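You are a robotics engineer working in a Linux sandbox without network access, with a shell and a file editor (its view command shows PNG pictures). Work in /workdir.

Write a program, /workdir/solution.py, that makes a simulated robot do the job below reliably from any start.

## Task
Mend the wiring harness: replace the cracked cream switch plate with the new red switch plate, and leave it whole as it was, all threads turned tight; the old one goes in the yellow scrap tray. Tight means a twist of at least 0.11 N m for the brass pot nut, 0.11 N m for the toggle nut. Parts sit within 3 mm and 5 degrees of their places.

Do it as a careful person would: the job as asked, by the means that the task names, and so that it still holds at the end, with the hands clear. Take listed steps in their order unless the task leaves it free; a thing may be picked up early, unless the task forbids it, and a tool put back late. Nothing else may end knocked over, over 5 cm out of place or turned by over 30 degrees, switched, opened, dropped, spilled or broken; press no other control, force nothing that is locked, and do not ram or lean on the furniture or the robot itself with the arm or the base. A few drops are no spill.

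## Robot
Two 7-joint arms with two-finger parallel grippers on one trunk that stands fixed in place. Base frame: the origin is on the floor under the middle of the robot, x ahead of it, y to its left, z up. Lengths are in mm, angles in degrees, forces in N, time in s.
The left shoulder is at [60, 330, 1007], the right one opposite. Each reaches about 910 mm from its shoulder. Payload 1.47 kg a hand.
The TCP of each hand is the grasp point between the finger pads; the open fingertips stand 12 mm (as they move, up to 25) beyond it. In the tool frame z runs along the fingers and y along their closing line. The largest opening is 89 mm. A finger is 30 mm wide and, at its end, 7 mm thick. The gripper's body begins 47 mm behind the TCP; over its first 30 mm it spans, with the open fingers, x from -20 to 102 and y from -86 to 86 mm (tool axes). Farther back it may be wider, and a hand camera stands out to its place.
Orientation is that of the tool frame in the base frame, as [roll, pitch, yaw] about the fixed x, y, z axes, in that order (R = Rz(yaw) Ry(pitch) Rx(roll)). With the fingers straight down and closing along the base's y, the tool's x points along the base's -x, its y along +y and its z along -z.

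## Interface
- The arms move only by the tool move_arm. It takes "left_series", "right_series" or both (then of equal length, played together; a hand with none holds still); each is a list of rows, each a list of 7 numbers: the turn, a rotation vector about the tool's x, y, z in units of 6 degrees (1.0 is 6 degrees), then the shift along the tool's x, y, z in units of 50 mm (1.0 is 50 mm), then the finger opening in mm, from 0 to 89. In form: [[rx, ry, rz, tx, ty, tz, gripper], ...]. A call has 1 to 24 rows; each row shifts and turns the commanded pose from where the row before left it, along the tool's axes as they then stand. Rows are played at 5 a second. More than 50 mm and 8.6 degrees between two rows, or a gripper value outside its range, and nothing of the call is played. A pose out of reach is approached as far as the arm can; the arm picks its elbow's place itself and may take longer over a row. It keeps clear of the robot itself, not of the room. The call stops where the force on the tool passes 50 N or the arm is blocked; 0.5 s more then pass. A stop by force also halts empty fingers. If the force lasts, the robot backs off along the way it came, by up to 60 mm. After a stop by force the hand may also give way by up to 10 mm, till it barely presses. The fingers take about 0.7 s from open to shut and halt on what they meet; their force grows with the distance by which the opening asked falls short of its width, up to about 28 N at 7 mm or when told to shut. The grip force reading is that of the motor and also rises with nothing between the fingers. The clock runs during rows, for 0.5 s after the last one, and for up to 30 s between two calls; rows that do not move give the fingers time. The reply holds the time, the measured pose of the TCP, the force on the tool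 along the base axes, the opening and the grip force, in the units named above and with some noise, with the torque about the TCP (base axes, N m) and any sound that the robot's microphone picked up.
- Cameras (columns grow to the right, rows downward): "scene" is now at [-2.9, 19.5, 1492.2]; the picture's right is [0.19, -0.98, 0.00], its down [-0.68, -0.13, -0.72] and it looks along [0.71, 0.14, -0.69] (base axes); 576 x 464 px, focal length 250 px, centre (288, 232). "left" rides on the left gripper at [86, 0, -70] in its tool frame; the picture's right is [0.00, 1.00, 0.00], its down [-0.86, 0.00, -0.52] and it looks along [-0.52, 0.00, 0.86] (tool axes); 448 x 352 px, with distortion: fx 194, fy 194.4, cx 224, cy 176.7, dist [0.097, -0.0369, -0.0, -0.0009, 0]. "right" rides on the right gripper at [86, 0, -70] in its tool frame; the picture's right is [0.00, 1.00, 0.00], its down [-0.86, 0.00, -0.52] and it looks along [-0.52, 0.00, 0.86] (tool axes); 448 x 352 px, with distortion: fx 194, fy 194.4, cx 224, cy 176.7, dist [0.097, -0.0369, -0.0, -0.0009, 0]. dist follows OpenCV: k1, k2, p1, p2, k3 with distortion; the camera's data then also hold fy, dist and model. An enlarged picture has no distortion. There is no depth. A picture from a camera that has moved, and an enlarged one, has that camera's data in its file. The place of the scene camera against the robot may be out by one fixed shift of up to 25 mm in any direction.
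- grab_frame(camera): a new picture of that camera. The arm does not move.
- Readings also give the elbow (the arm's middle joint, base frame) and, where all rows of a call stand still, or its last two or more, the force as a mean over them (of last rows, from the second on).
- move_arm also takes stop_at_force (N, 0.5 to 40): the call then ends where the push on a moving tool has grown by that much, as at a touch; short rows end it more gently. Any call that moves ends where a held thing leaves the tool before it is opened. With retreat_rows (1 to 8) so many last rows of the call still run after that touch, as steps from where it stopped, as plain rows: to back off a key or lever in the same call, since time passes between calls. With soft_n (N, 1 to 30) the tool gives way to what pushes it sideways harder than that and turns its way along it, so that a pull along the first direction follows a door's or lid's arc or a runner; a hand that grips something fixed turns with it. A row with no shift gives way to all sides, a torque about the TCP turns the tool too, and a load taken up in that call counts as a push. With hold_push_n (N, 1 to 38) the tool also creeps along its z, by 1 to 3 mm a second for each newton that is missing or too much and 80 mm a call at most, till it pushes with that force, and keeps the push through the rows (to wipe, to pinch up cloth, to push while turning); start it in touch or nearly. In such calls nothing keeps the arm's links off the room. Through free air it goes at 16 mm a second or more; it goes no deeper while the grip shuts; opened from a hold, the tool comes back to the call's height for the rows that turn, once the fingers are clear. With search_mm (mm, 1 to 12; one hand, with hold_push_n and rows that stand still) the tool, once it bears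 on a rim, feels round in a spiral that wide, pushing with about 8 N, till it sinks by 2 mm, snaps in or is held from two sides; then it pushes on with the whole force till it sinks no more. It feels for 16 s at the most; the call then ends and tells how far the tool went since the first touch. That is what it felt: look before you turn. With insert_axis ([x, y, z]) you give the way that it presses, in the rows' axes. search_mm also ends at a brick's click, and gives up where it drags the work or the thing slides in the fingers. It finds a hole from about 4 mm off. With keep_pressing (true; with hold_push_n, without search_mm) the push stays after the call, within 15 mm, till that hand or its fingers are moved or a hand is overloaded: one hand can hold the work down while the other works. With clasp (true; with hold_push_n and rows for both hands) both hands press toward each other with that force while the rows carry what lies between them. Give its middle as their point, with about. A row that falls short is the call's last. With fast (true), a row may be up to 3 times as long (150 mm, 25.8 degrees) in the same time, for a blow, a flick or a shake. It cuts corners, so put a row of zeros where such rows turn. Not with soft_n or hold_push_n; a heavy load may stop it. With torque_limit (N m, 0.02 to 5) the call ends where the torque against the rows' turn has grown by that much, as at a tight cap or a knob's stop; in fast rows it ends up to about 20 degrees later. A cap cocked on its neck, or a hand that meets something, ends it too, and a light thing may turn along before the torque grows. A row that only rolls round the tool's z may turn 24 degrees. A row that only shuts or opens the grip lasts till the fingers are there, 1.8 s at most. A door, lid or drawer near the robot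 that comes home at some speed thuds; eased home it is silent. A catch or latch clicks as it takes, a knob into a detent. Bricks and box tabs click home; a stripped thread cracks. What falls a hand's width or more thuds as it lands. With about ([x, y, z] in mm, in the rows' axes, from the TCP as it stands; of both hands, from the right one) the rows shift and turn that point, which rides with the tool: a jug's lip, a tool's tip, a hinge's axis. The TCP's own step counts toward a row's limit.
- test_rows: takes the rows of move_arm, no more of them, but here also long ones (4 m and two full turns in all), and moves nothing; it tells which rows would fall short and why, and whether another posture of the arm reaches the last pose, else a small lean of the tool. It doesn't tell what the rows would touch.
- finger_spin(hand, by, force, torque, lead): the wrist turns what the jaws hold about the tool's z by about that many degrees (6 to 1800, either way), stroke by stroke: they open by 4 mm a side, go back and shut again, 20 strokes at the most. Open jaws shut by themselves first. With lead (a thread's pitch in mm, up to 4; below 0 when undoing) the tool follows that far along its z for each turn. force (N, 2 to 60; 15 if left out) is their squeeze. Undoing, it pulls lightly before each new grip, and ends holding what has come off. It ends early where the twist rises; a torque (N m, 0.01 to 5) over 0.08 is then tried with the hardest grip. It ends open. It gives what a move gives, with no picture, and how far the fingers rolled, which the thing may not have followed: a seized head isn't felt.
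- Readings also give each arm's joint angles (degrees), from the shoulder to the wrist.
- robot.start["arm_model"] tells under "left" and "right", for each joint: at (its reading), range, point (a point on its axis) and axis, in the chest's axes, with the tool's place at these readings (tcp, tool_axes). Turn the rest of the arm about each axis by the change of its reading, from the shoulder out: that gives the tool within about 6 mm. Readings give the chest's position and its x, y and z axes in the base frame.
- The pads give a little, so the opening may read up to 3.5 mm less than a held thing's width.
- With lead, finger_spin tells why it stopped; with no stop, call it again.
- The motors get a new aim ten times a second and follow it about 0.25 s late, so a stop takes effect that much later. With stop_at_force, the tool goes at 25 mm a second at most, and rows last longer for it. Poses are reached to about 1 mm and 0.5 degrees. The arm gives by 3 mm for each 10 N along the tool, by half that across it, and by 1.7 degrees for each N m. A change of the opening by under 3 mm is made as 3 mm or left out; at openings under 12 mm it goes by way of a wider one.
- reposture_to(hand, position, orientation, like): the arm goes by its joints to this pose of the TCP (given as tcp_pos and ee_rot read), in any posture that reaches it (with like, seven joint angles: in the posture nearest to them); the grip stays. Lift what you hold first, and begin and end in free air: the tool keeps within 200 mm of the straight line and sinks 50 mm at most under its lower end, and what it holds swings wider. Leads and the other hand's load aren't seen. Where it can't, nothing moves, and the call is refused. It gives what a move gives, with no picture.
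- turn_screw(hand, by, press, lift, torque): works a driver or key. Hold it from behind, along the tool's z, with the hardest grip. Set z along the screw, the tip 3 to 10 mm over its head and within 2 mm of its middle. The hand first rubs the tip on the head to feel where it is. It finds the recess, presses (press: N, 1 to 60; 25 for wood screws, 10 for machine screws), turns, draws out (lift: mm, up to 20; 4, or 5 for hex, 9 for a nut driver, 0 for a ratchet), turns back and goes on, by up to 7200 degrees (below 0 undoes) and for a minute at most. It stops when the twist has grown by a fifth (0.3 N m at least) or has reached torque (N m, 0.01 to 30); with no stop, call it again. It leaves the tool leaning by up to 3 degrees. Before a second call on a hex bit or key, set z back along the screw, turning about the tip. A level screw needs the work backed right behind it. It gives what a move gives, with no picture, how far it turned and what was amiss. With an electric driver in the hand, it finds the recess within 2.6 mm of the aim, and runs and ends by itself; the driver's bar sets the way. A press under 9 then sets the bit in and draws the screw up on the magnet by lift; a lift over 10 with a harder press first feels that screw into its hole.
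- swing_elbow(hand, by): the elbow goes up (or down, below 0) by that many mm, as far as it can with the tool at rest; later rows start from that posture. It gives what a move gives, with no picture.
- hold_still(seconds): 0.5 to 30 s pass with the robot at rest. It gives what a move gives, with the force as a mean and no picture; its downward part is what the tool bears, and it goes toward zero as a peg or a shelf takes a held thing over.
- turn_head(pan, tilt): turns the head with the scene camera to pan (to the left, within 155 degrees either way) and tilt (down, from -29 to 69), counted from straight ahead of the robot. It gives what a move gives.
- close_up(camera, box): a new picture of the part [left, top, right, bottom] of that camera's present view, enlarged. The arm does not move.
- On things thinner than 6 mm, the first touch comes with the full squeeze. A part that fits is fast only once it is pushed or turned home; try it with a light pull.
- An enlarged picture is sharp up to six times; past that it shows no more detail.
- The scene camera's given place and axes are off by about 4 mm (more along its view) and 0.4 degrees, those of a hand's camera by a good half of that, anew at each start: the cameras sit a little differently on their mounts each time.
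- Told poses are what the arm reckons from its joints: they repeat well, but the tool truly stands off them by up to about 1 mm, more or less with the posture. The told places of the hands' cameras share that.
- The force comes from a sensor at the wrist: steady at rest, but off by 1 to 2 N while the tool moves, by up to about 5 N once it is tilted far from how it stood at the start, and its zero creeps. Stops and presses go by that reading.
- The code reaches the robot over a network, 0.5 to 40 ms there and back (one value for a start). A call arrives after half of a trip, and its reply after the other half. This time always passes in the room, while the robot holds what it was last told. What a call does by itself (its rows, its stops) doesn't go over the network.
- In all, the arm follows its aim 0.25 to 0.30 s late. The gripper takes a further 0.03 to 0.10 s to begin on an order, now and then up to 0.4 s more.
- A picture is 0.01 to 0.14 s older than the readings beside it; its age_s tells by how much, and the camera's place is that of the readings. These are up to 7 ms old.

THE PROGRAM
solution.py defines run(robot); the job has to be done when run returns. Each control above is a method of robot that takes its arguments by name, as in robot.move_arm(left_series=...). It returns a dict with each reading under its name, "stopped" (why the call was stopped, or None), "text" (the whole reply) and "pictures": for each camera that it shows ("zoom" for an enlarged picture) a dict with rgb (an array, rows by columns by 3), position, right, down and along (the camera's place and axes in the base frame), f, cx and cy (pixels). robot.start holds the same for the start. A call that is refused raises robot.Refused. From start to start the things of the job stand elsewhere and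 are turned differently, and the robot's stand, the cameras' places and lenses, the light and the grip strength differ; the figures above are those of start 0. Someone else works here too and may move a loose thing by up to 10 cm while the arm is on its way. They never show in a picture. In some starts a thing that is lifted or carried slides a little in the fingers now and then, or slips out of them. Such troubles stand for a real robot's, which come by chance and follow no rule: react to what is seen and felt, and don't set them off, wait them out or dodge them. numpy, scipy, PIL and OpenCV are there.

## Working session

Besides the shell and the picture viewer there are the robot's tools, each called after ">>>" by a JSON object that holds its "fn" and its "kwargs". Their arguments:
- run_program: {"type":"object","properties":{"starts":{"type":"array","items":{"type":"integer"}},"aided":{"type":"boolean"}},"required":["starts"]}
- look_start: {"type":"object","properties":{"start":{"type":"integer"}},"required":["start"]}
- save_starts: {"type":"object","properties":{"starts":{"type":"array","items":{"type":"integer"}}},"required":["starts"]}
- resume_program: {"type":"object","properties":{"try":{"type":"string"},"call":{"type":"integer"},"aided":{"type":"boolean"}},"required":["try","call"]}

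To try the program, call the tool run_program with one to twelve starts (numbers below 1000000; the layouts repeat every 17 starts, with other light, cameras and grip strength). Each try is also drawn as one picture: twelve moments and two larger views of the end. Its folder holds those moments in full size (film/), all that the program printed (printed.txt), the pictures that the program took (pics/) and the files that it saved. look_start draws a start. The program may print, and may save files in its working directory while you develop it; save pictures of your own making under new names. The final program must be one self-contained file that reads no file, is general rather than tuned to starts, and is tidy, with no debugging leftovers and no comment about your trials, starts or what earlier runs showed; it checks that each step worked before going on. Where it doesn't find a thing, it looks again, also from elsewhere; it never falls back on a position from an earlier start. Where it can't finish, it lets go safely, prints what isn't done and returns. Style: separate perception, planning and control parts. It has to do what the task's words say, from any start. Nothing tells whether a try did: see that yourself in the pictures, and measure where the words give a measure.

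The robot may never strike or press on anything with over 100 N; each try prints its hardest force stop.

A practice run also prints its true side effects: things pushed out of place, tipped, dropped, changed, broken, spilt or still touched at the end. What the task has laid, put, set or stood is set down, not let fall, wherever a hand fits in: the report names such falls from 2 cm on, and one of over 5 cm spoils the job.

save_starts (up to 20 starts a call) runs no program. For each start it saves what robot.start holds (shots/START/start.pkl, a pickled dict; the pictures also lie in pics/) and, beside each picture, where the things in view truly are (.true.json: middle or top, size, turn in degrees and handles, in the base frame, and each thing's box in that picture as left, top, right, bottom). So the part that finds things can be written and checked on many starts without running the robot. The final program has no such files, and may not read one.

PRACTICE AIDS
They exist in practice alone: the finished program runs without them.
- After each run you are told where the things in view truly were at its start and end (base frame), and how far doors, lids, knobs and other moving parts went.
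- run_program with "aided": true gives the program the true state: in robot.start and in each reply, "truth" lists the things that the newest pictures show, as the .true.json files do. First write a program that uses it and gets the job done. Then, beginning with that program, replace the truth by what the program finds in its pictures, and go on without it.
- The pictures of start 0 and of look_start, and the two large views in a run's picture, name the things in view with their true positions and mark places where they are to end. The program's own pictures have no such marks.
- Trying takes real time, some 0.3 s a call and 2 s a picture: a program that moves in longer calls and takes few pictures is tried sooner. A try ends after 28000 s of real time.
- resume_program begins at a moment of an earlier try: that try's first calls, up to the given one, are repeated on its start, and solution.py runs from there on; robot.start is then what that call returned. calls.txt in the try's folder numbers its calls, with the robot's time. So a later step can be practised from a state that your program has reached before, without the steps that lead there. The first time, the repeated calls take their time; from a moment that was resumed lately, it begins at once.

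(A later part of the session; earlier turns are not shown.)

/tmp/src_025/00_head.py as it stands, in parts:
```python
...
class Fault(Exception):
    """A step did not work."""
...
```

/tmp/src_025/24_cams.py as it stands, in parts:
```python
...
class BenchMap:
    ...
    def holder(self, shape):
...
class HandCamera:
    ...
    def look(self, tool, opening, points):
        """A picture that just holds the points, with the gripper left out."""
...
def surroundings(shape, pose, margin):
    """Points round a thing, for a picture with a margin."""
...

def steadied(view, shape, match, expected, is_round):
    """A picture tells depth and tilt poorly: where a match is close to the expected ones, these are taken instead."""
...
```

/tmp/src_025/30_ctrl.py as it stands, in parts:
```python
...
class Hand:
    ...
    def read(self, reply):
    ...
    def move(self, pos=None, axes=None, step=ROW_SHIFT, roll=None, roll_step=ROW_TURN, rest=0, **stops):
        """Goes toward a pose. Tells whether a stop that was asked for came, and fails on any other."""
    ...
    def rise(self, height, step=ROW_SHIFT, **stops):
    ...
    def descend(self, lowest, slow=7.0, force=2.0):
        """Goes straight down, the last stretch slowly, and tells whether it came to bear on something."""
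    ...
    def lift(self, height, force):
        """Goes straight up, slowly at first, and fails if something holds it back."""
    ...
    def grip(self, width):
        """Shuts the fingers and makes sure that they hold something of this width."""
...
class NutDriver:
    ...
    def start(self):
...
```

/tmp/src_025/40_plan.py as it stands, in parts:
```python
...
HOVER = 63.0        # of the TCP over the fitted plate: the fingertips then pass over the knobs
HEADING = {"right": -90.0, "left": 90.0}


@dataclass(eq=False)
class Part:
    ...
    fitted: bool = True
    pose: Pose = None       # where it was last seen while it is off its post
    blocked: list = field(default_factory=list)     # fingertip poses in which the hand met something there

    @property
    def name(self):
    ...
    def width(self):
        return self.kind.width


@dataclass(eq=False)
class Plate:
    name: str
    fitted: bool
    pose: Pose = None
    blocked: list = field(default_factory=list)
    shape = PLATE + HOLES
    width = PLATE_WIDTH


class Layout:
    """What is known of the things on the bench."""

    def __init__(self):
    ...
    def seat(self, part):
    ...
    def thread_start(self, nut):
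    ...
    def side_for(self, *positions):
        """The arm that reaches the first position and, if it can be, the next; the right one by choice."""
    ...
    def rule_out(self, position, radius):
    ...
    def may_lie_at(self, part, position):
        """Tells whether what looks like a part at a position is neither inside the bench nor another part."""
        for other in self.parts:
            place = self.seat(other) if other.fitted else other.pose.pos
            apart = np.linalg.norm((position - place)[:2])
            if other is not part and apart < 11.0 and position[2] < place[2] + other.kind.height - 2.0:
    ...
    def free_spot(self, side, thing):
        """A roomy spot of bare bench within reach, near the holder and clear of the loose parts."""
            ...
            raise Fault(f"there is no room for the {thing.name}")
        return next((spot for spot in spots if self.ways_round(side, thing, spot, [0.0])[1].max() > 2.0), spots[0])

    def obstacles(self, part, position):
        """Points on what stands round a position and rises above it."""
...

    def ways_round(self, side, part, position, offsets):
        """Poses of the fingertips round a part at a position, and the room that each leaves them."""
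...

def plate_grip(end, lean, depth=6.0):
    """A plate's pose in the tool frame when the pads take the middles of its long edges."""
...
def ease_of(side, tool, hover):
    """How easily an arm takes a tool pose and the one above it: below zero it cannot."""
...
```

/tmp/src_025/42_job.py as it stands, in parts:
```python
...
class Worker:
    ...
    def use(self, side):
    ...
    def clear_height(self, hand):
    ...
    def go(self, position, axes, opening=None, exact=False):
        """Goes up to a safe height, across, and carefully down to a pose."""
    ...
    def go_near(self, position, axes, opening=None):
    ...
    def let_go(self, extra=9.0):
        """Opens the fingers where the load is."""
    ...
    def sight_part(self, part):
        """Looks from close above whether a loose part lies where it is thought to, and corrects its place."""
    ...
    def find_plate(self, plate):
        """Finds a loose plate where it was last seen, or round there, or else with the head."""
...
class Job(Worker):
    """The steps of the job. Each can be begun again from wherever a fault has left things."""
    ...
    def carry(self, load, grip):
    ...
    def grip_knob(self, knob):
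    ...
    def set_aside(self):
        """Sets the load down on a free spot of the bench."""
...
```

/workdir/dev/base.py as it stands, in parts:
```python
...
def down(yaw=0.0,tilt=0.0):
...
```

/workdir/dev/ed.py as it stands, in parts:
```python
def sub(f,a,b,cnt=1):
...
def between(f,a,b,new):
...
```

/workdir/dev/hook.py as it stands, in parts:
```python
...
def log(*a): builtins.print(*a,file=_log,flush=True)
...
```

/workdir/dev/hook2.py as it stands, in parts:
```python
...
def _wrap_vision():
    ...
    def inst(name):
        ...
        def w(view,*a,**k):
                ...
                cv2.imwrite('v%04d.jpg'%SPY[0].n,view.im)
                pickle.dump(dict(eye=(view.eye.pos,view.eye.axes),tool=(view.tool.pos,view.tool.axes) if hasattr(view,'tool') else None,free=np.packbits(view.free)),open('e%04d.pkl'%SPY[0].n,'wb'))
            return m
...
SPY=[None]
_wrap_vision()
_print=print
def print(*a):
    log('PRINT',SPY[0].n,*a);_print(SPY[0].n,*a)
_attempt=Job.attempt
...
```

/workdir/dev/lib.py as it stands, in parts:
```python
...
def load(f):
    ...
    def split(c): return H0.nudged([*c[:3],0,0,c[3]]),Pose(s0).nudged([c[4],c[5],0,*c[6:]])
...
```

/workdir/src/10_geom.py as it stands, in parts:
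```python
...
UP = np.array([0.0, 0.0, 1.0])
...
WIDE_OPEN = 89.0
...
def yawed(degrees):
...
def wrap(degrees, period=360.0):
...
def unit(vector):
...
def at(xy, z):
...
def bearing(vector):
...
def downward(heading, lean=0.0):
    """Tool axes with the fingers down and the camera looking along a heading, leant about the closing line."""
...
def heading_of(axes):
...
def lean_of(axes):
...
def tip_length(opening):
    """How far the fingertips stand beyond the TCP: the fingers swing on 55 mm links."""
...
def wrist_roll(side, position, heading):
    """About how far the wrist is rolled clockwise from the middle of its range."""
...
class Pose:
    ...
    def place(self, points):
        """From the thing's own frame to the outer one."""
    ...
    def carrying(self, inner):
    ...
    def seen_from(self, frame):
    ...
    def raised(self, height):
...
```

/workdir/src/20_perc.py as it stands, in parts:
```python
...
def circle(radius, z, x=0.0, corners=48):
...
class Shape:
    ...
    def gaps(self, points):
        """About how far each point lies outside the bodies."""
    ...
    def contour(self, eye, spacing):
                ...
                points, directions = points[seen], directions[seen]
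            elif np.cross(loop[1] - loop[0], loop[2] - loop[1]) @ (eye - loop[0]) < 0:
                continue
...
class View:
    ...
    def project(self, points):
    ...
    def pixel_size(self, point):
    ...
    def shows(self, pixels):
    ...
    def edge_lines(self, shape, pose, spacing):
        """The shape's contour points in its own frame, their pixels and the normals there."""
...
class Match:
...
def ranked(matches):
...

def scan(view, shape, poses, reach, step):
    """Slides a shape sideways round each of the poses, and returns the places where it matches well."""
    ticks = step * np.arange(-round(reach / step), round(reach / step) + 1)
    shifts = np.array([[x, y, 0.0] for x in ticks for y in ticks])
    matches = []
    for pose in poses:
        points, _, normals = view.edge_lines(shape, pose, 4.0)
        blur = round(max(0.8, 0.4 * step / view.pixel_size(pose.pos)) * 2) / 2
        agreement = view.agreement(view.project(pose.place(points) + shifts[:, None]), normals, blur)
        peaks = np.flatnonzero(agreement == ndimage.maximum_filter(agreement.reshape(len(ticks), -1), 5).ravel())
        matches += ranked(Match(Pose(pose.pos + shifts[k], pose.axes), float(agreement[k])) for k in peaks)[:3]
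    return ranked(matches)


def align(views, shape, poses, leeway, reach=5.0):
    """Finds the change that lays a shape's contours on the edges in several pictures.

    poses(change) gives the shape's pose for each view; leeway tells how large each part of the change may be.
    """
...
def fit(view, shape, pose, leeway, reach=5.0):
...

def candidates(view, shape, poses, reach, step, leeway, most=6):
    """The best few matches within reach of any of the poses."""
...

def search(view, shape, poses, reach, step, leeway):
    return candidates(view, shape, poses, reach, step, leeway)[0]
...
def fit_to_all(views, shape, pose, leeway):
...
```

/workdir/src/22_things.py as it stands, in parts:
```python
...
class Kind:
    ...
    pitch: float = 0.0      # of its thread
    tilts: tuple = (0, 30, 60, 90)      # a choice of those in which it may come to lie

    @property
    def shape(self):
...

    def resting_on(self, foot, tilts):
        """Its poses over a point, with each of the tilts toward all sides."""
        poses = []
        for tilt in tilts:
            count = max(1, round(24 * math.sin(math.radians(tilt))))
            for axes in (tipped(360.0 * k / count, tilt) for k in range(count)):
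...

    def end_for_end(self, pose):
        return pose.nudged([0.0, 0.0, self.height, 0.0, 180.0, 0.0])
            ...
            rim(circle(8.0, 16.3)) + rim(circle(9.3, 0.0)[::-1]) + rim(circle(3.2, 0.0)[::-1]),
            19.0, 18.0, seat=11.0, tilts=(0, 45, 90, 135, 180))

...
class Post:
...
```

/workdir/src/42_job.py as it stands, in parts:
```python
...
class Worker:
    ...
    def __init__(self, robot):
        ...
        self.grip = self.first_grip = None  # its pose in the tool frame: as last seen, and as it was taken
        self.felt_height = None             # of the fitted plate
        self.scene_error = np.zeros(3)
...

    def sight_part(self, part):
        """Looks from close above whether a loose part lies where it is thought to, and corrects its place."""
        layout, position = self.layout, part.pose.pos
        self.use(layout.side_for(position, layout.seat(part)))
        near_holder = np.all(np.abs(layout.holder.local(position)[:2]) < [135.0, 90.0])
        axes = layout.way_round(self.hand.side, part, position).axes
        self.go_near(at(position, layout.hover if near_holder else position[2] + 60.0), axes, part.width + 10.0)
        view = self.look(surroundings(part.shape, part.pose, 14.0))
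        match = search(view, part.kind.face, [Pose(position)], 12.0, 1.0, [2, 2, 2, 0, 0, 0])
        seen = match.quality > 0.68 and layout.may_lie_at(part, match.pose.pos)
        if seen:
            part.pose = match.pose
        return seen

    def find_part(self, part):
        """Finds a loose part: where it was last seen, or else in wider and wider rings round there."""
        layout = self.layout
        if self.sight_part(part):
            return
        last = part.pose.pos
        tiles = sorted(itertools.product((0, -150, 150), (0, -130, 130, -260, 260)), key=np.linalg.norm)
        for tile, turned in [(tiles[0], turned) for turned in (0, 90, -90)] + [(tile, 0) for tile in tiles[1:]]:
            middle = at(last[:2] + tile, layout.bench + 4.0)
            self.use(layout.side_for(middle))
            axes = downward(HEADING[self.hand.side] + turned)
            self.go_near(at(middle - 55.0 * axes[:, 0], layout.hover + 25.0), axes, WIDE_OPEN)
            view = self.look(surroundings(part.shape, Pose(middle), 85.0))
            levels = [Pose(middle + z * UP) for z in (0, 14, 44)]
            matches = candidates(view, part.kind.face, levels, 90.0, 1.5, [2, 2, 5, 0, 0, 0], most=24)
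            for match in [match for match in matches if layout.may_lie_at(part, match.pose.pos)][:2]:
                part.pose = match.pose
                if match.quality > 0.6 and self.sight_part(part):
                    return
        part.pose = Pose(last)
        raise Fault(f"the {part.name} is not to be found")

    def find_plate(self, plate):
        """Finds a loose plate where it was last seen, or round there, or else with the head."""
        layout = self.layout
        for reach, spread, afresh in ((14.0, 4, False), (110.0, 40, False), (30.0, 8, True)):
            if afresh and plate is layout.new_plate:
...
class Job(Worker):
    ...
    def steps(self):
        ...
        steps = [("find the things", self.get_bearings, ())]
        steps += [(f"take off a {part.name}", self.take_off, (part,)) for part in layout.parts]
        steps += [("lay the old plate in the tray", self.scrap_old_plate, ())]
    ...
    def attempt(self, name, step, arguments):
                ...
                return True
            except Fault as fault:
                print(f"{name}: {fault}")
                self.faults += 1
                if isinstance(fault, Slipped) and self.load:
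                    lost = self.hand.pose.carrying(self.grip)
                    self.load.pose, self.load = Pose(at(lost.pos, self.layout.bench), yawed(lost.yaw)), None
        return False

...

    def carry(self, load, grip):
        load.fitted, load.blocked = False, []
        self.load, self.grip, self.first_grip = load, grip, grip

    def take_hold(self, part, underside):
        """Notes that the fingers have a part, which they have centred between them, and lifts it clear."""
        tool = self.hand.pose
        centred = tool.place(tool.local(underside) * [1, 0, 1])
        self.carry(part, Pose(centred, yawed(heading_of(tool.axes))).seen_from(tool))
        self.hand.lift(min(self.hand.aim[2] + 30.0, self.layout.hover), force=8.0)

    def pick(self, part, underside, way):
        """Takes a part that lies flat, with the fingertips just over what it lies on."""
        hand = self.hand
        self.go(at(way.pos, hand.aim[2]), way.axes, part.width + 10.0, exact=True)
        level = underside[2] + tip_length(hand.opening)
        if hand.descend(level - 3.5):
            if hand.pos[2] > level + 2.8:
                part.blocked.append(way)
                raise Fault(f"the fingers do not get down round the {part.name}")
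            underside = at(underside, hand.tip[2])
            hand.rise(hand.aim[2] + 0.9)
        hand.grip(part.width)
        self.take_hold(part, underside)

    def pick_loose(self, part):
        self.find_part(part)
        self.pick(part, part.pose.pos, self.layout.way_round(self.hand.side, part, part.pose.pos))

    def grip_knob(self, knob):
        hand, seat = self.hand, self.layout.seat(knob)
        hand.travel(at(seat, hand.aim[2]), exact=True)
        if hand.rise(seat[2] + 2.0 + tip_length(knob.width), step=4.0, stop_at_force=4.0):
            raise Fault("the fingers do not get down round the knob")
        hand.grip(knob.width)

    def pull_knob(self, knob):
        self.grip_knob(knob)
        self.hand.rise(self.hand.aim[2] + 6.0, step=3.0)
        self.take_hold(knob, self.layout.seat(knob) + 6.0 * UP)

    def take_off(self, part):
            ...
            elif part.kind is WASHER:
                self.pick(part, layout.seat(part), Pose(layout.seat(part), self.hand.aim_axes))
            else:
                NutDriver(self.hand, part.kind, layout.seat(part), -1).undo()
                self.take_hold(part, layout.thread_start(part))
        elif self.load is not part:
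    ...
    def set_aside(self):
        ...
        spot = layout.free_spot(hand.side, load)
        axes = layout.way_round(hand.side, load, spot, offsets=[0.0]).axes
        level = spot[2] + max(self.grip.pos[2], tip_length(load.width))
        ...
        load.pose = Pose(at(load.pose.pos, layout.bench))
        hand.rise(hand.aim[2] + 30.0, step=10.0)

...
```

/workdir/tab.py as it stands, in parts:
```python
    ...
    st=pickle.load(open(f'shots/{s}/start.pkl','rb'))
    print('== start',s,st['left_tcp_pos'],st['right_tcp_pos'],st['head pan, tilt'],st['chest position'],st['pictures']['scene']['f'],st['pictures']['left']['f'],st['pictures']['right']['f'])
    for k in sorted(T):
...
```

View /tmp/m.png

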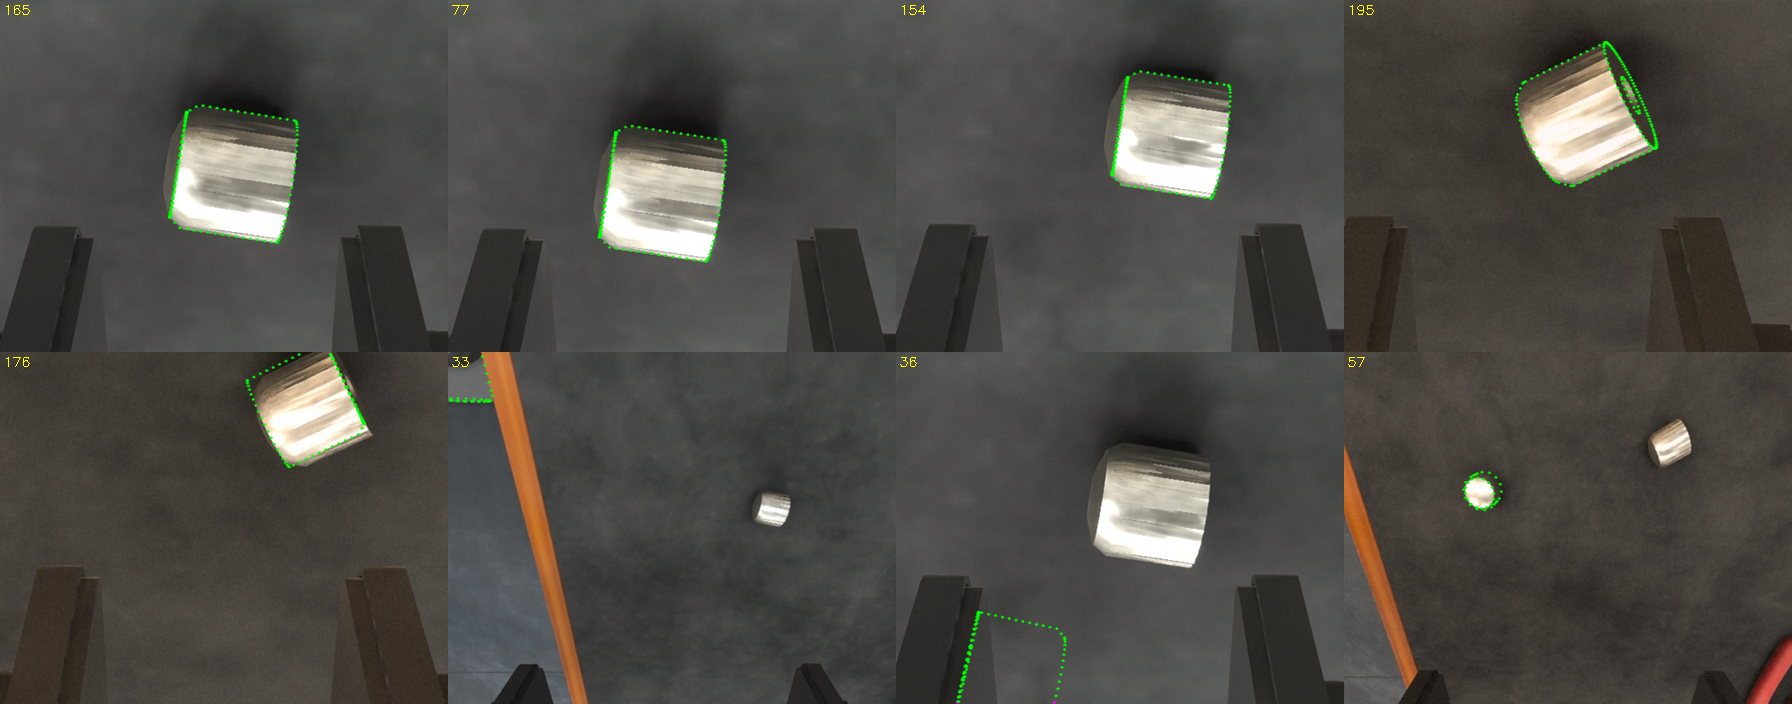

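```bash
cd /workdir && cat > /tmp/p.py <<'E'
exec(open('dev/ed.py').read())
sub('20_perc.py','''elif np.cross(loop[1] - loop[0], loop[2] - loop[1]) @ (eye - loop[0]) < 0:''',
 '''elif unit(np.cross(loop[1] - loop[0], loop[2] - loop[1])) @ unit(eye - loop[0]) < 0.12:''')
between('20_perc.py','def scan(','def align(','''def scan(view, shape, poses, reach, step):
    """Slides a shape sideways round each of the poses, and returns the places where it matches well."""
    tiles = math.ceil(reach / (12 * step))
    middles = (2 * np.arange(tiles) + 1 - tiles) * reach / tiles
    ticks = step * np.arange(-round(reach / tiles / step), round(reach / tiles / step) + 1)
    shifts = np.array([[x, y, 0.0] for x in ticks for y in ticks])
    matches = []
    for pose in (Pose(pose.pos + [x, y, 0.0], pose.axes) for pose in poses for x in middles for y in middles):
        points, _, normals = view.edge_lines(shape, pose, 4.0)
        blur = round(max(0.8, 0.4 * step / view.pixel_size(pose.pos)) * 2) / 2
        agreement = view.agreement(view.project(pose.place(points) + shifts[:, None]), normals, blur)
        peaks = np.flatnonzero(agreement == ndimage.maximum_filter(agreement.reshape(len(ticks), -1), 5).ravel())
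        matches += [Match(Pose(pose.pos + shifts[k], pose.axes), float(agreement[k]))
                    for k in peaks[np.argsort(-agreement[peaks])[:3]]]
    return ranked(matches)


''')
between('20_perc.py','def candidates(','def search(','''def candidates(view, shape, poses, reach, step, leeway):
    """The best few matches within reach of any of the poses."""
    rough = scan(view, shape, poses, reach, step)[:6]
    pixels = float(np.clip(1.5 * step / view.pixel_size(poses[0].pos), 4.0, 10.0))
    return ranked(fit(view, shape, match.pose, leeway, pixels) for match in rough
                  if match.quality >= rough[0].quality - 0.25)


def look_alikes(view, shape, poses, reach, step, most=10):
    """The best match at each of the places where something like the shape shows nearly in full."""
    places, found = [], []
    for match in scan(view, shape, poses, reach, step):
        pixels = view.project(match.pose.place(shape.corners))
        size = np.ptp(pixels, axis=0).max()
        if view.shows(pixels).mean() > 0.8 and all(np.linalg.norm(pixels.mean(axis=0) - p) > 0.7 * size for p in places):
            places.append(pixels.mean(axis=0))
            found.append(fit(view, shape, match.pose, [2, 2, 5, 4, 4, 0], 4.0))
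            if len(found) == most:
                break
    return ranked(found)


''')
sub('22_things.py','''    def end_for_end(self, pose):''','''    def foot(self, pose):
        """The point under its middle on what it rests on."""
        return pose.place(self.height / 2 * UP) - self.middle_height(pose.tilt) * UP

    def end_for_end(self, pose):''')
sub('22_things.py','''    tilts: tuple = (0, 30, 60, 90)      # a choice of those in which it may come to lie
''','''    two_faced: bool = True  # it is the same either way up
''')
sub('22_things.py','''    def resting_on(self, foot, tilts):
        """Its poses over a point, with each of the tilts toward all sides."""
        poses = []
        for tilt in tilts:
''','''    def resting_on(self, foot):
        """A choice of all the poses in which it may rest on a point."""
        poses = []
        for tilt in (0, 30, 60, 90) if self.two_faced else (0, 45, 90, 135, 180):
''')
sub('22_things.py','seat=11.0, tilts=(0, 45, 90, 135, 180))','seat=11.0, two_faced=False)')
sub('24_cams.py','def steadied(','''def locate_part(views, kind, foot, reach):
    """How a part lies near a point, at any tilt."""
    leeway = [2, 2, 2, 8, 8, 0]
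    match = locate(views, kind.shape, kind.resting_on(foot), reach, 1.0, leeway)
    other = fit_to_all(views, kind.shape, kind.end_for_end(match.pose), leeway)
    return min(match, other, key=lambda match: match.pose.tilt if kind.two_faced else -match.quality)


def steadied(''')

# planning
sub('40_plan.py','''HEADING = {"right": -90.0, "left": 90.0}
''','''HEADING = {"right": -90.0, "left": 90.0}
FAR_LEAN = 25.0                             # of the tool, for a part beyond its upright reach
TIP_OVER_FROM, TIP_OVER_TO = -20.0, 45.0    # its lean in taking a toppled part and in setting it down
''')
sub('40_plan.py','''    blocked: list = field(default_factory=list)     # fingertip poses in which the hand met something there
''','''    tumbled: bool = False   # it has fallen since, and may lie at any tilt
    blocked: list = field(default_factory=list)     # the tool's poses in which it could not be taken there
''')
sub('40_plan.py','''        return self.kind.width

''','''        return self.kind.width

    @property
    def foot(self):
        return self.kind.foot(self.pose)

    @property
    def upright(self):
        return self.pose.tilt < 10.0

    @property
    def toppled(self):
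        """It would not fall upright if it were set down as it is."""
        return self.pose.tilt > (65.0 if self.kind.two_faced else 35.0)

''')
sub('40_plan.py','''    pose: Pose = None
    blocked: list''','''    pose: Pose = None
    tumbled: bool = False
    blocked: list''')
sub('40_plan.py','''            place = self.seat(other) if other.fitted else other.pose.pos
''','''            place = self.seat(other) if other.fitted else other.foot
''')
between('40_plan.py','        return next((spot for spot in spots if self.ways_round','    def obstacles','''        room = lambda spot: self.room_round(thing, spot, self.tools_round(side, thing, spot, 0.0)).max(initial=0.0)
        return next((spot for spot in spots if room(spot) > 2.0), spots[0])

''')
between('40_plan.py','    def ways_round(','def plate_grip(','''    def room_round(self, part, foot, tools):
        """How much room the open fingers and the camera have in each of these poses of the tool."""
        points = self.obstacles(part, foot)
        local = np.array([tool.local(points) for tool in tools]).reshape(len(tools), len(points), 3)
        return (gripper_shape(part.width + 10.0) + CAMERA_HOUSING).gaps(local).min(axis=1, initial=6.0)

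    def tools_round(self, side, part, foot, lean, offset=0.0, axis=UP):
        """The poses with the fingertips down round a part that the arm reaches, at headings all round."""
        tilt = math.degrees(math.acos(np.clip(axis[2], -1.0, 1.0)))
        first = bearing(axis) if 10.0 < tilt < 170.0 else self.holder.yaw
        depth = 0.6 * part.kind.middle_height(tilt) if isinstance(part, Part) else 0.0
        tools = [tool_round(foot, part.width + 10.0, first + turned, lean, offset, depth) for turned in range(0, 360, 30)]
        return [tool for tool in tools if ease_of(side, tool, tool.pos[2] + 25.0) > 0.0]

    def best_tool(self, side, part, foot, tools, merits):
        """The best of these poses: roomy, plain, and unlike any that has failed."""
        if not tools:
            raise Fault(f"the {side} hand does not reach the place of the {part.name}")
        room = self.room_round(part, foot, tools)
        merits = room + np.where(room > 2.0, merits, np.minimum(merits, 0.0))
        for k, tool in enumerate(tools):
            merits[k] -= abs(wrap(heading_of(tool.axes) - HEADING[side])) / 90
            merits[k] -= 4 * sum(likeness(tool, other) for other in part.blocked)
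        return tools[merits.argmax()]

    def way_down(self, side, thing, spot, lean):
        """The tool's axes for setting a thing down."""
        return self.best_tool(side, thing, spot, self.tools_round(side, thing, spot, lean), 0.0).axes

    def way_round(self, side, part):
        """The tool's pose for taking a loose part by its sides; a toppled one, if it can be, so that it can be tipped up."""
        axis, tools, merits = part.pose.axes[:, 2], [], []
        for lean, offset, merit in ((0, 0, 0), (0, -8, -2), (0, 8, -2), (FAR_LEAN, 0, -7), (TIP_OVER_FROM, 0, 6)):
            for tool in self.tools_round(side, part, part.foot, lean, offset, axis):
                tips_up = part.toppled and (part.pose.tilt > 170.0 or tool.axes[:, 0] @ at(axis, 0.0) > 0.0)
                askew = abs(axis @ tool.axes[:, 1])
                if lean >= 0 or tips_up and askew < 0.2:
                    tools.append(tool)
                    merits.append(merit - 25.0 * askew * (1.15 - askew))
        return self.best_tool(side, part, part.foot, tools, merits)

    def view_headings(self, side, position):
        """Two headings at which a hand's camera sees a position with the holder behind it."""
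        along = np.clip(self.holder.local(position)[0], -70.0, 70.0)
        inward = bearing(self.holder.place([along, 0.0, 0.0]) - position)
        headings = inward + np.array([-40.0, 40.0, -110.0, 110.0])
        return [heading for heading in headings if abs(wrist_roll(side, position, heading)) < 150.0][:2]


def tool_round(foot, opening, heading, lean, offset, depth):
    """The tool's pose with the fingertips down at a foot. Leaning ones cross its axis at a depth above the foot."""
    axes = downward(heading, lean)
    tip = foot + offset * axes[:, 0]
    if lean:
        tip = tip + depth * UP + (math.copysign(15.0, lean) - depth / axes[2, 0]) * axes[:, 0]
    return Pose(tip - tip_length(opening) * axes[:, 2], axes)


def likeness(tool, other):
    """How much two poses of the tool cover the same ground, from zero to one."""
    turned = wrap(heading_of(tool.axes) - heading_of(other.axes), 180.0)
    return math.exp(-(turned / 45.0) ** 2 - (np.linalg.norm((tool.pos - other.pos)[:2]) / 14.0) ** 2)


''')

# job
sub('42_job.py','''        self.felt_height = None ''','''        self.lean = 0.0                     # of the tool, for setting it down
        self.felt_height = None ''')
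between('42_job.py','    def sight_part(','    def find_plate(','''    def sight_part(self, part):
        """Looks from close above whether a loose part lies upright where it is thought to, and corrects its place."""
        layout, position = self.layout, part.pose.pos
        self.use(layout.side_for(position, layout.seat(part)))
        near_holder = np.all(np.abs(layout.holder.local(position)[:2]) < [135.0, 90.0])
        axes = downward(heading_of(layout.way_round(self.hand.side, part).axes))
        self.go_near(at(position, layout.hover if near_holder else position[2] + 60.0), axes, part.width + 10.0)
        view = self.look(surroundings(part.shape, part.pose, 14.0))
        match = search(view, part.kind.face, [Pose(position)], 12.0, 1.0, [2, 2, 2, 0, 0, 0])
        seen = match.quality > 0.68 and layout.may_lie_at(part, match.pose.pos)
        if seen:
            part.pose = match.pose
        return seen

    def examine(self, part, foot):
        """Looks from two sides whether a loose part lies near a point at any tilt, and notes how."""
        layout, views = self.layout, []
        self.use(layout.side_for(foot, layout.seat(part)))
        for heading in layout.view_headings(self.hand.side, foot):
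            self.go_near(at(foot, layout.hover), downward(heading), WIDE_OPEN)
            views.append(self.look(surroundings(part.shape, Pose(foot), 24.0)))
        match = locate_part(views, part.kind, foot, 20.0)
        seen = match.quality > 0.55 and layout.may_lie_at(part, part.kind.foot(match.pose))
        if seen:
            part.pose, part.tumbled = match.pose, False
        return seen

    def find_part(self, part):
        """Finds a loose part: where it was last seen, or else in wider and wider rings round there."""
        layout = self.layout
        if not part.tumbled and part.upright and self.sight_part(part):
            return
        examined, tiles = [], sorted(itertools.product((0, -150, 150), (0, -130, 130, -260, 260)), key=np.linalg.norm)
        for tile, turned in [(tiles[0], turned) for turned in (0, 90, -90)] + [(tile, 0) for tile in tiles[1:]]:
            middle = at(part.pose.pos[:2] + tile, layout.bench)
            self.use(layout.side_for(middle))
            axes = downward(HEADING[self.hand.side] + turned)
            self.go_near(at(middle - 55.0 * axes[:, 0], layout.hover + 25.0), axes, WIDE_OPEN)
            view = self.look(surroundings(part.shape, Pose(middle), 85.0))
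            poses = [pose for z in (3.0, 20.0, 44.0) for pose in part.kind.resting_on(middle + z * UP)]
            feet = [part.kind.foot(match.pose) for match in look_alikes(view, part.shape, poses, 90.0, 1.5)
                    if match.quality > 0.5]
            feet = [foot for foot in feet if layout.may_lie_at(part, foot + 4.0 * UP)
                    and all(np.linalg.norm((foot - other)[:2]) > 10.0 for other in examined)]
            for foot in feet[:2]:
                examined.append(foot)
                if self.examine(part, foot):
                    return
        raise Fault(f"the {part.name} is not to be found")

''')
sub('42_job.py','''            except Fault as fault:
                print(f"{name}: {fault}")
                self.faults += 1
                if isinstance(fault, Slipped) and self.load:
                    lost = self.hand.pose.carrying(self.grip)
                    self.load.pose, self.load = Pose(at(lost.pos, self.layout.bench), yawed(lost.yaw)), None
''','''            except Exception as fault:      # a refused picture or a failed computation is met like any fault
                print(f"{name}: {fault}")
                self.faults += 1
                if isinstance(fault, Slipped) and self.load:
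                    self.load.pose, self.load.tumbled = self.hand.pose.carrying(self.grip), True
                    self.load = None
''')
between('42_job.py','    def carry(','    def grip_knob(','''    def carry(self, load, grip):
        load.fitted, load.blocked = False, []
        self.load, self.grip, self.first_grip = load, grip, grip
        self.lean = max(round(lean_of(self.hand.aim_axes)), 0.0)

    def take_hold(self, part, pose):
        """Notes that the fingers have a part, which they have centred between them, and lifts it clear."""
        tool = self.hand.pose
        axes = pose.axes if pose.tilt > 10.0 else yawed(heading_of(tool.axes))
        middle = tool.place(tool.local(pose.place(part.kind.height / 2 * UP)) * [1, 0, 1])
        self.carry(part, Pose(middle - part.kind.height / 2 * axes[:, 2], axes).seen_from(tool))
        self.hand.lift(min(self.hand.aim[2] + 30.0, self.layout.hover), force=8.0)

    def pick(self, part, pose, tool):
        """Takes a part by its sides, with the fingertips just over what it lies on."""
        hand = self.hand
        part.blocked.append(tool)
        self.go(at(tool.pos, min(hand.aim[2], tool.pos[2] + 37.0)), tool.axes, part.width + 10.0, exact=True)
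        if hand.descend(tool.pos[2] - 3.5):
            higher = hand.pos[2] - tool.pos[2]
            if higher > max(2.8, 0.5 * part.kind.middle_height(pose.tilt)):
                raise Fault(f"the fingers do not get down round the {part.name}")
            pose = pose.raised(min(higher, 2.8))
            hand.rise(hand.aim[2] + 0.9)
        hand.grip(part.width)
        self.take_hold(part, pose)

    def pick_loose(self, part):
        """Takes a loose part upright. One that lies tilted or far off is first set down anew."""
        for _ in range(6):
            self.find_part(part)
            tool = self.layout.way_round(self.hand.side, part)
            self.pick(part, part.pose, tool)
            lean = round(lean_of(tool.axes))
            if part.upright and not lean:
                return
            if lean == TIP_OVER_FROM:
                self.lean = TIP_OVER_TO
            self.set_aside()
        raise Fault(f"the {part.name} does not come to lie upright")

''')
sub('42_job.py','self.take_hold(knob, self.layout.seat(knob) + 6.0 * UP)','self.take_hold(knob, Pose(self.layout.seat(knob) + 6.0 * UP))')
sub('42_job.py','''                self.pick(part, layout.seat(part), Pose(layout.seat(part), self.hand.aim_axes))
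''','''                seat = Pose(layout.seat(part))
                self.pick(part, seat, Pose(seat.pos + tip_length(part.width + 10.0) * UP, self.hand.aim_axes))
''')
sub('42_job.py','self.take_hold(part, layout.thread_start(part))','self.take_hold(part, Pose(layout.thread_start(part)))')
between('42_job.py','        axes = layout.way_round(hand.side, load, spot','        hand.rise(hand.aim[2] + 30.0, step=10.0)','''        axes = layout.way_down(hand.side, load, spot, self.lean)
        corners = self.grip.place(load.shape.corners) @ axes.T
        fingertips = box((-15.0, 15.0), (0.0,), (tip_length(load.width),)) @ axes.T
        level = spot[2] - np.vstack([corners, fingertips])[:, 2].min()
        self.go(at(spot - corners.mean(axis=0), level + 25.0), axes)
        if not hand.descend(level - 4.0, slow=10.0) or hand.pos[2] > level + max(7.0, np.ptp(corners[:, 2]) - 2.0):
            layout.rule_out(spot, 15.0)
            raise Fault("the bench is not bare there")
        hand.rise(hand.aim[2] + 0.4)
        self.let_go()
        load.tumbled = load.pose.tilt > 20.0
        load.pose = Pose(at(load.pose.pos, layout.bench), yawed(load.pose.yaw))
''')
E
python3 /tmp/p.py && cat > dev/inj.py <<'E'

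# ---- dev: deliberate drops, to practise the recovery ----
import random
def drop(job,part,rng):
    L,h=job.layout,job.hand
    spot=L.free_spot(h.side,part); u=rng.choice([rng.uniform(0,1),rng.uniform(0.6,1.1)])
    p=L.holder.pos*(1-u)+spot*u+[rng.uniform(-10,25),0,0]
    p[0]=max(p[0],L.holder.pos[0]-15)
    lean=rng.choice(LEANS); ax=downward(HEADING[h.side]+rng.uniform(-80,20),lean)
    z=L.hover+2 if u<0.75 else L.hover-rng.uniform(0,55)
    job.go_near(at(p,z),ax)
    part.pose,part.tumbled=h.pose.carrying(job.grip),True; job.load=None
    h.aim_opening=part.width+12; h.move(h.aim+[rng.uniform(-3,6),rng.uniform(-5,5),0],rest=4)
    job.clear_height(h)
    log('DROP',SPY[0].n,part.name,p,lean)
def mytruth(part,near):
    c=[t for t in SPY[0].truth if 'centre' in t and part.name.split()[-1] in t['name']]
    return min(c,key=lambda t:np.linalg.norm(np.array(t['centre'])-near),default=None)
def cycle(job,part,rng,state):
    if not state.get('dropped'):
        if job.load is not part: job.pick_loose(part)
        drop(job,part,rng);state['dropped']=SPY[0].n
    job.pick_loose(part)
    job.look(surroundings(part.shape,job.hand.pose.carrying(job.grip),6),at_load=True)
    t=mytruth(part,job.hand.pos);print('OK',part.name,SPY[0].n-state['dropped'],'calls; tilt',t and t['tilt'])
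def steps(job):
    L=job.layout;rng=random.Random(str(job.robot.start['right_tcp_pos'])+SEED)
    S=[("find",job.get_bearings,())]
    for k in PARTS:
        part=L.parts[k]
        S+=[("take off",job.take_off,(part,))]
        S+=[("cycle",cycle,(job,part,rng,{})) for _ in range(CYCLES[part.kind.name.split()[-1]])]
        S+=[("aside",lambda:job.load and job.set_aside(),())]
    return S
Job.steps=steps
Job.TRIES=4
_lp=locate_part
def locate_part(views,kind,foot,reach):
    m=_lp(views,kind,foot,reach);mid=m.pose.place(kind.height/2*UP)
    log('  LOC',SPY[0].n,kind.name,mid,'tilt %.0f dir %.0f q%.2f'%(m.pose.tilt,bearing(m.pose.axes[:,2]),m.quality),'foot0',foot)
    ims=[]
    for v in views:
        im=np.ascontiguousarray(v.rgb[...,::-1].astype(np.uint8))
        for q in v.edge_lines(kind.shape,m.pose,5)[1]: cv2.circle(im,(int(q[0]*16),int(q[1]*16)),8,(0,255,0),-1,cv2.LINE_AA,4)
        ims.append(im)
    im=np.hstack(ims);cv2.putText(im,'%d q%.2f t%.0f'%(SPY[0].n,m.quality,m.pose.tilt),(3,14),0,0.5,(0,255,255),1);cv2.imwrite('l%04d.jpg'%SPY[0].n,im)
    pickle.dump(dict(views=[dict(rgb=v.rgb.astype(np.uint8),eye=(v.eye.pos,v.eye.axes),f=v.focal,c=v.centre,free=np.packbits(v.free)) for v in views],kind=kind.name,foot=foot,truth=SPY[0].truth),open('l%04d.pkl'%SPY[0].n,'wb'))
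    return m
_la=look_alikes
def look_alikes(view,shape,poses,reach,step,**k):
    t=time.time();ms=_la(view,shape,poses,reach,step,**k)
    log('  ALIKE',SPY[0].n,'%.0fs'%(time.time()-t),' '.join('%s/%d/%.2f'%(m.pose.pos.astype(int),m.pose.tilt,m.quality) for m in ms[:6]))
    pickle.dump(dict(eye=(view.eye.pos,view.eye.axes),tool=None,free=np.packbits(view.free),mid=poses[0].pos),open('e%04d.pkl'%SPY[0].n,'wb'))
    return ms
E
python3 - <<'E'
s=open('/workdir/dev/inj.py').read()
i=s.index('_lp=locate_part')
open('/workdir/dev/inj.py','w').write(s[:i])
h=open('/workdir/dev/hook2.py').read()
h=h.replace('_print=print\n',s[i:]+'_print=print\n')
h=h.replace("    log('PRINT',SPY[0].n,*a);","    e=sys.exc_info()[1]\n    if e is not None and not isinstance(e,Fault): import traceback;log(traceback.format_exc())\n    log('PRINT',SPY[0].n,*a);")
open('/workdir/dev/hook2.py','w').write(h)
E
echo 'SEED="a";PARTS=[1];CYCLES={"knob":4};LEANS=[-20,0,30,45,45]' > /tmp/cfg.py; dev/build.sh /tmp/cfg.py dev/inj.py; grep -n "way_round\|ways_round" src/*.py
```

```text
src/40_plan.py:196:    def way_round(self, side, part):
src/42_job.py:208:        axes = downward(heading_of(layout.way_round(self.hand.side, part).axes))
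src/42_job.py:379:            tool = self.layout.way_round(self.hand.side, part)
```

>>> {"fn": "run_program", "kwargs": {"starts": [0,1,2,6], "aided": true}}

```text
start 0: the program ran to its end; ended at 1124 s after 390 calls; force stops 0; side effects: none; picture: runs/026_start0/film.png
truly, at the start (base frame, mm): new red switch plate middle [706.0, 0.0, 916.0], turned -79.0 degrees; black dress washer middle [590.0, -10.0, 946.0], turned -90.0 degrees; black dress washer middle [590.0, -64.0, 946.0], turned -90.0 degrees; dome knob middle [590.0, -10.0, 964.0], turned -90.0 degrees; dome knob middle [590.0, -64.0, 964.0], turned -90.0 degrees; toggle nut middle [590.0, 46.0, 947.0], turned -90.0 degrees; cracked cream switch plate middle [590.0, -10.0, 943.0], turned -90.0 degrees; scrap top [636.0, 183.0, 904.0], turned -88.0 degrees; yellow scrap tray middle [636.0, 183.0, 912.0], turned -88.0 degrees; harness holder middle [590.0, -10.0, 935.0], turned -90.0 degrees; peg board middle [652.0, -188.0, 910.0], turned -90.0 degrees
truly, at the end (base frame, mm): new red switch plate middle [706.0, 0.0, 916.0], turned -79.0 degrees; black dress washer middle [590.0, -64.0, 946.0], turned -90.0 degrees; dome knob middle [612.0, -197.0, 917.0], turned 154.0 degrees; dome knob middle [590.0, -64.0, 964.0], turned -90.0 degrees; toggle nut middle [590.0, 46.0, 947.0], turned -90.0 degrees; cracked cream switch plate middle [590.0, -10.0, 943.0], turned -90.0 degrees; scrap top [636.0, 183.0, 904.0], turned -88.0 degrees
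truly, parts that move: buffing wheel turns from 0 (shut) to 360 (open) degrees: 0 at the start, 0 to 0 on the way, 0 at the end
122 OK knob 75 calls; tilt 0
141 cycle: the fingers closed to 22.3 mm where 19 mm were expected
282 OK knob 156 calls; tilt 0
301 cycle: the fingers do not get down round the knob
339 cycle: the fingers do not get down round the knob
368 cycle: the fingers do not get down round the knob
384 cycle: the fingers do not get down round the knob
390 Not done: cycle; cycle; aside
clock 1124.1

start 1: the program ran to its end; ended at 1348 s after 340 calls; force stops 0; side effects: none; picture: runs/026_start1/film.png
truly, at the start (base frame, mm): new red switch plate middle [553.0, -14.0, 916.0], turned -85.0 degrees; black dress washer middle [440.0, -10.0, 946.0], turned -90.0 degrees; black dress washer middle [440.0, -64.0, 946.0], turned -90.0 degrees; brass pot nut middle [440.0, -10.0, 951.0], turned -90.0 degrees; dome knob middle [440.0, -10.0, 964.0], turned -90.0 degrees; brass pot nut middle [440.0, -64.0, 951.0], turned -90.0 degrees; dome knob middle [440.0, -64.0, 964.0], turned -90.0 degrees; toggle nut middle [440.0, 46.0, 947.0], turned -90.0 degrees; cracked cream switch plate middle [440.0, -10.0, 943.0], turned -90.0 degrees; scrap top [529.0, 167.0, 904.0], turned -83.0 degrees; yellow scrap tray middle [529.0, 167.0, 912.0], turned -83.0 degrees; harness holder middle [440.0, -10.0, 935.0], turned -90.0 degrees; peg board middle [502.0, -188.0, 910.0], turned -90.0 degrees; plate rest middle [579.0, -12.0, 907.0], turned -85.0 degrees; dull control plate middle [690.0, 80.0, 901.0], turned -95.0 degrees
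truly, at the end (base frame, mm): new red switch plate middle [553.0, -14.0, 916.0], turned -85.0 degrees; black dress washer middle [440.0, -10.0, 946.0], turned -90.0 degrees; black dress washer middle [440.0, -64.0, 946.0], turned -90.0 degrees; brass pot nut middle [440.0, -10.0, 951.0], turned -90.0 degrees; dome knob middle [491.0, -183.0, 917.0], turned -34.0 degrees; brass pot nut middle [440.0, -64.0, 951.0], turned -90.0 degrees; dome knob middle [440.0, -64.0, 964.0], turned -90.0 degrees; toggle nut middle [440.0, 46.0, 947.0], turned -90.0 degrees; cracked cream switch plate middle [440.0, -10.0, 943.0], turned -90.0 degrees; scrap top [529.0, 167.0, 904.0], turned -83.0 degrees; peg board middle [502.0, -188.0, 910.0], turned -90.0 degrees; yellow scrap tray middle [529.0, 167.0, 912.0], turned -83.0 degrees
truly, parts that move: cleaner start key slides from 0 (shut) to 2 (open) mm: -0 at the start, -0 to -0 on the way, -0 at the end; cleaner lid turns from 0 (shut) to 105 (open) degrees: -0 at the start, -0 to -0 on the way, -0 at the end; kitchen scale tare button slides from 0 (shut) to 2 (open) mm: -0 at the start, -0 to -0 on the way, -0 at the end
125 OK knob 75 calls; tilt 0
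165 cycle: the fingers do not get down round the knob
180 cycle: the fingers do not get down round the knob
200 cycle: the fingers do not get down round the knob
337 cycle: the knob is not to be found
340 Not done: cycle; cycle; cycle; aside
clock 1348.0

start 2: the program ran to its end; ended at 3292 s after 626 calls; force stops 0; side effects: none; picture: runs/026_start2/film.png
truly, at the start (base frame, mm): new red switch plate middle [648.0, -107.0, 916.0], turned -97.0 degrees; black dress washer middle [540.0, -110.0, 946.0], turned -90.0 degrees; black dress washer middle [540.0, -164.0, 946.0], turned -90.0 degrees; dome knob middle [540.0, -110.0, 964.0], turned -90.0 degrees; brass pot nut middle [540.0, -164.0, 951.0], turned -90.0 degrees; dome knob middle [540.0, -164.0, 964.0], turned -90.0 degrees; toggle nut middle [540.0, -54.0, 947.0], turned -90.0 degrees; cracked cream switch plate middle [540.0, -110.0, 943.0], turned -90.0 degrees; scrap top [600.0, 82.0, 904.0], turned -87.0 degrees; harness holder middle [540.0, -110.0, 935.0], turned -90.0 degrees; peg board middle [602.0, -288.0, 910.0], turned -90.0 degrees; yellow scrap tray middle [600.0, 82.0, 912.0], turned -87.0 degrees; plate rest middle [674.0, -110.0, 907.0], turned -97.0 degrees
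truly, at the end (base frame, mm): new red switch plate middle [648.0, -107.0, 916.0], turned -97.0 degrees; black dress washer middle [540.0, -110.0, 946.0], turned -90.0 degrees; black dress washer middle [540.0, -164.0, 946.0], turned -90.0 degrees; dome knob middle [548.0, -297.0, 917.0], turned 93.0 degrees; brass pot nut middle [540.0, -164.0, 951.0], turned -90.0 degrees; dome knob middle [540.0, -164.0, 964.0], turned -90.0 degrees; toggle nut middle [540.0, -54.0, 947.0], turned -90.0 degrees; cracked cream switch plate middle [540.0, -110.0, 943.0], turned -90.0 degrees; scrap top [600.0, 82.0, 904.0], turned -87.0 degrees; peg board middle [602.0, -288.0, 910.0], turned -90.0 degrees
truly, parts that move: cleaner start key slides from 0 (shut) to 2 (open) mm: -0 at the start, -0 to -0 on the way, -0 at the end; cleaner lid turns from 0 (shut) to 105 (open) degrees: -0 at the start, -0 to -0 on the way, -0 at the end; buffing wheel turns from 0 (shut) to 360 (open) degrees: 0 at the start, 0 to 0 on the way, 0 at the end
123 OK knob 74 calls; tilt 0
252 cycle: the knob is not to be found
365 cycle: the knob is not to be found
494 cycle: the knob is not to be found
623 cycle: the knob is not to be found
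626 Not done: cycle; cycle; cycle; aside
clock 3291.6

start 6: the program ran to its end; ended at 626 s after 230 calls; force stops 0; side effects: none; picture: runs/026_start6/film.png
truly, at the start (base frame, mm): new red switch plate middle [744.0, -71.0, 916.0], turned -83.0 degrees; black dress washer middle [640.0, -60.0, 946.0], turned -90.0 degrees; black dress washer middle [640.0, -114.0, 946.0], turned -90.0 degrees; dome knob middle [640.0, -60.0, 964.0], turned -90.0 degrees; dome knob middle [640.0, -114.0, 964.0], turned -90.0 degrees; toggle nut middle [640.0, -4.0, 947.0], turned -90.0 degrees; cracked cream switch plate middle [640.0, -60.0, 943.0], turned -90.0 degrees; scrap top [702.0, 116.0, 904.0], turned -90.0 degrees
truly, at the end (base frame, mm): new red switch plate middle [744.0, -71.0, 916.0], turned -83.0 degrees; black dress washer middle [640.0, -60.0, 946.0], turned -90.0 degrees; dome knob middle [657.0, -208.0, 917.0], turned 119.0 degrees; dome knob middle [640.0, -114.0, 964.0], turned -90.0 degrees; toggle nut middle [640.0, -4.0, 947.0], turned -90.0 degrees; cracked cream switch plate middle [640.0, -60.0, 943.0], turned -90.0 degrees; scrap top [702.0, 116.0, 904.0], turned -90.0 degrees
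truly, parts that move: buffing wheel turns from 0 (shut) to 360 (open) degrees: 0 at the start, 0 to 0 on the way, 0 at the end
59 cycle: the fingers do not get down round the knob
136 OK knob 90 calls; tilt 0
170 cycle: the fingers do not get down round the knob
190 cycle: the fingers do not get down round the knob
205 cycle: the fingers do not get down round the knob
225 cycle: the fingers do not get down round the knob
230 Not done: cycle; cycle; cycle; aside
clock 625.9
```

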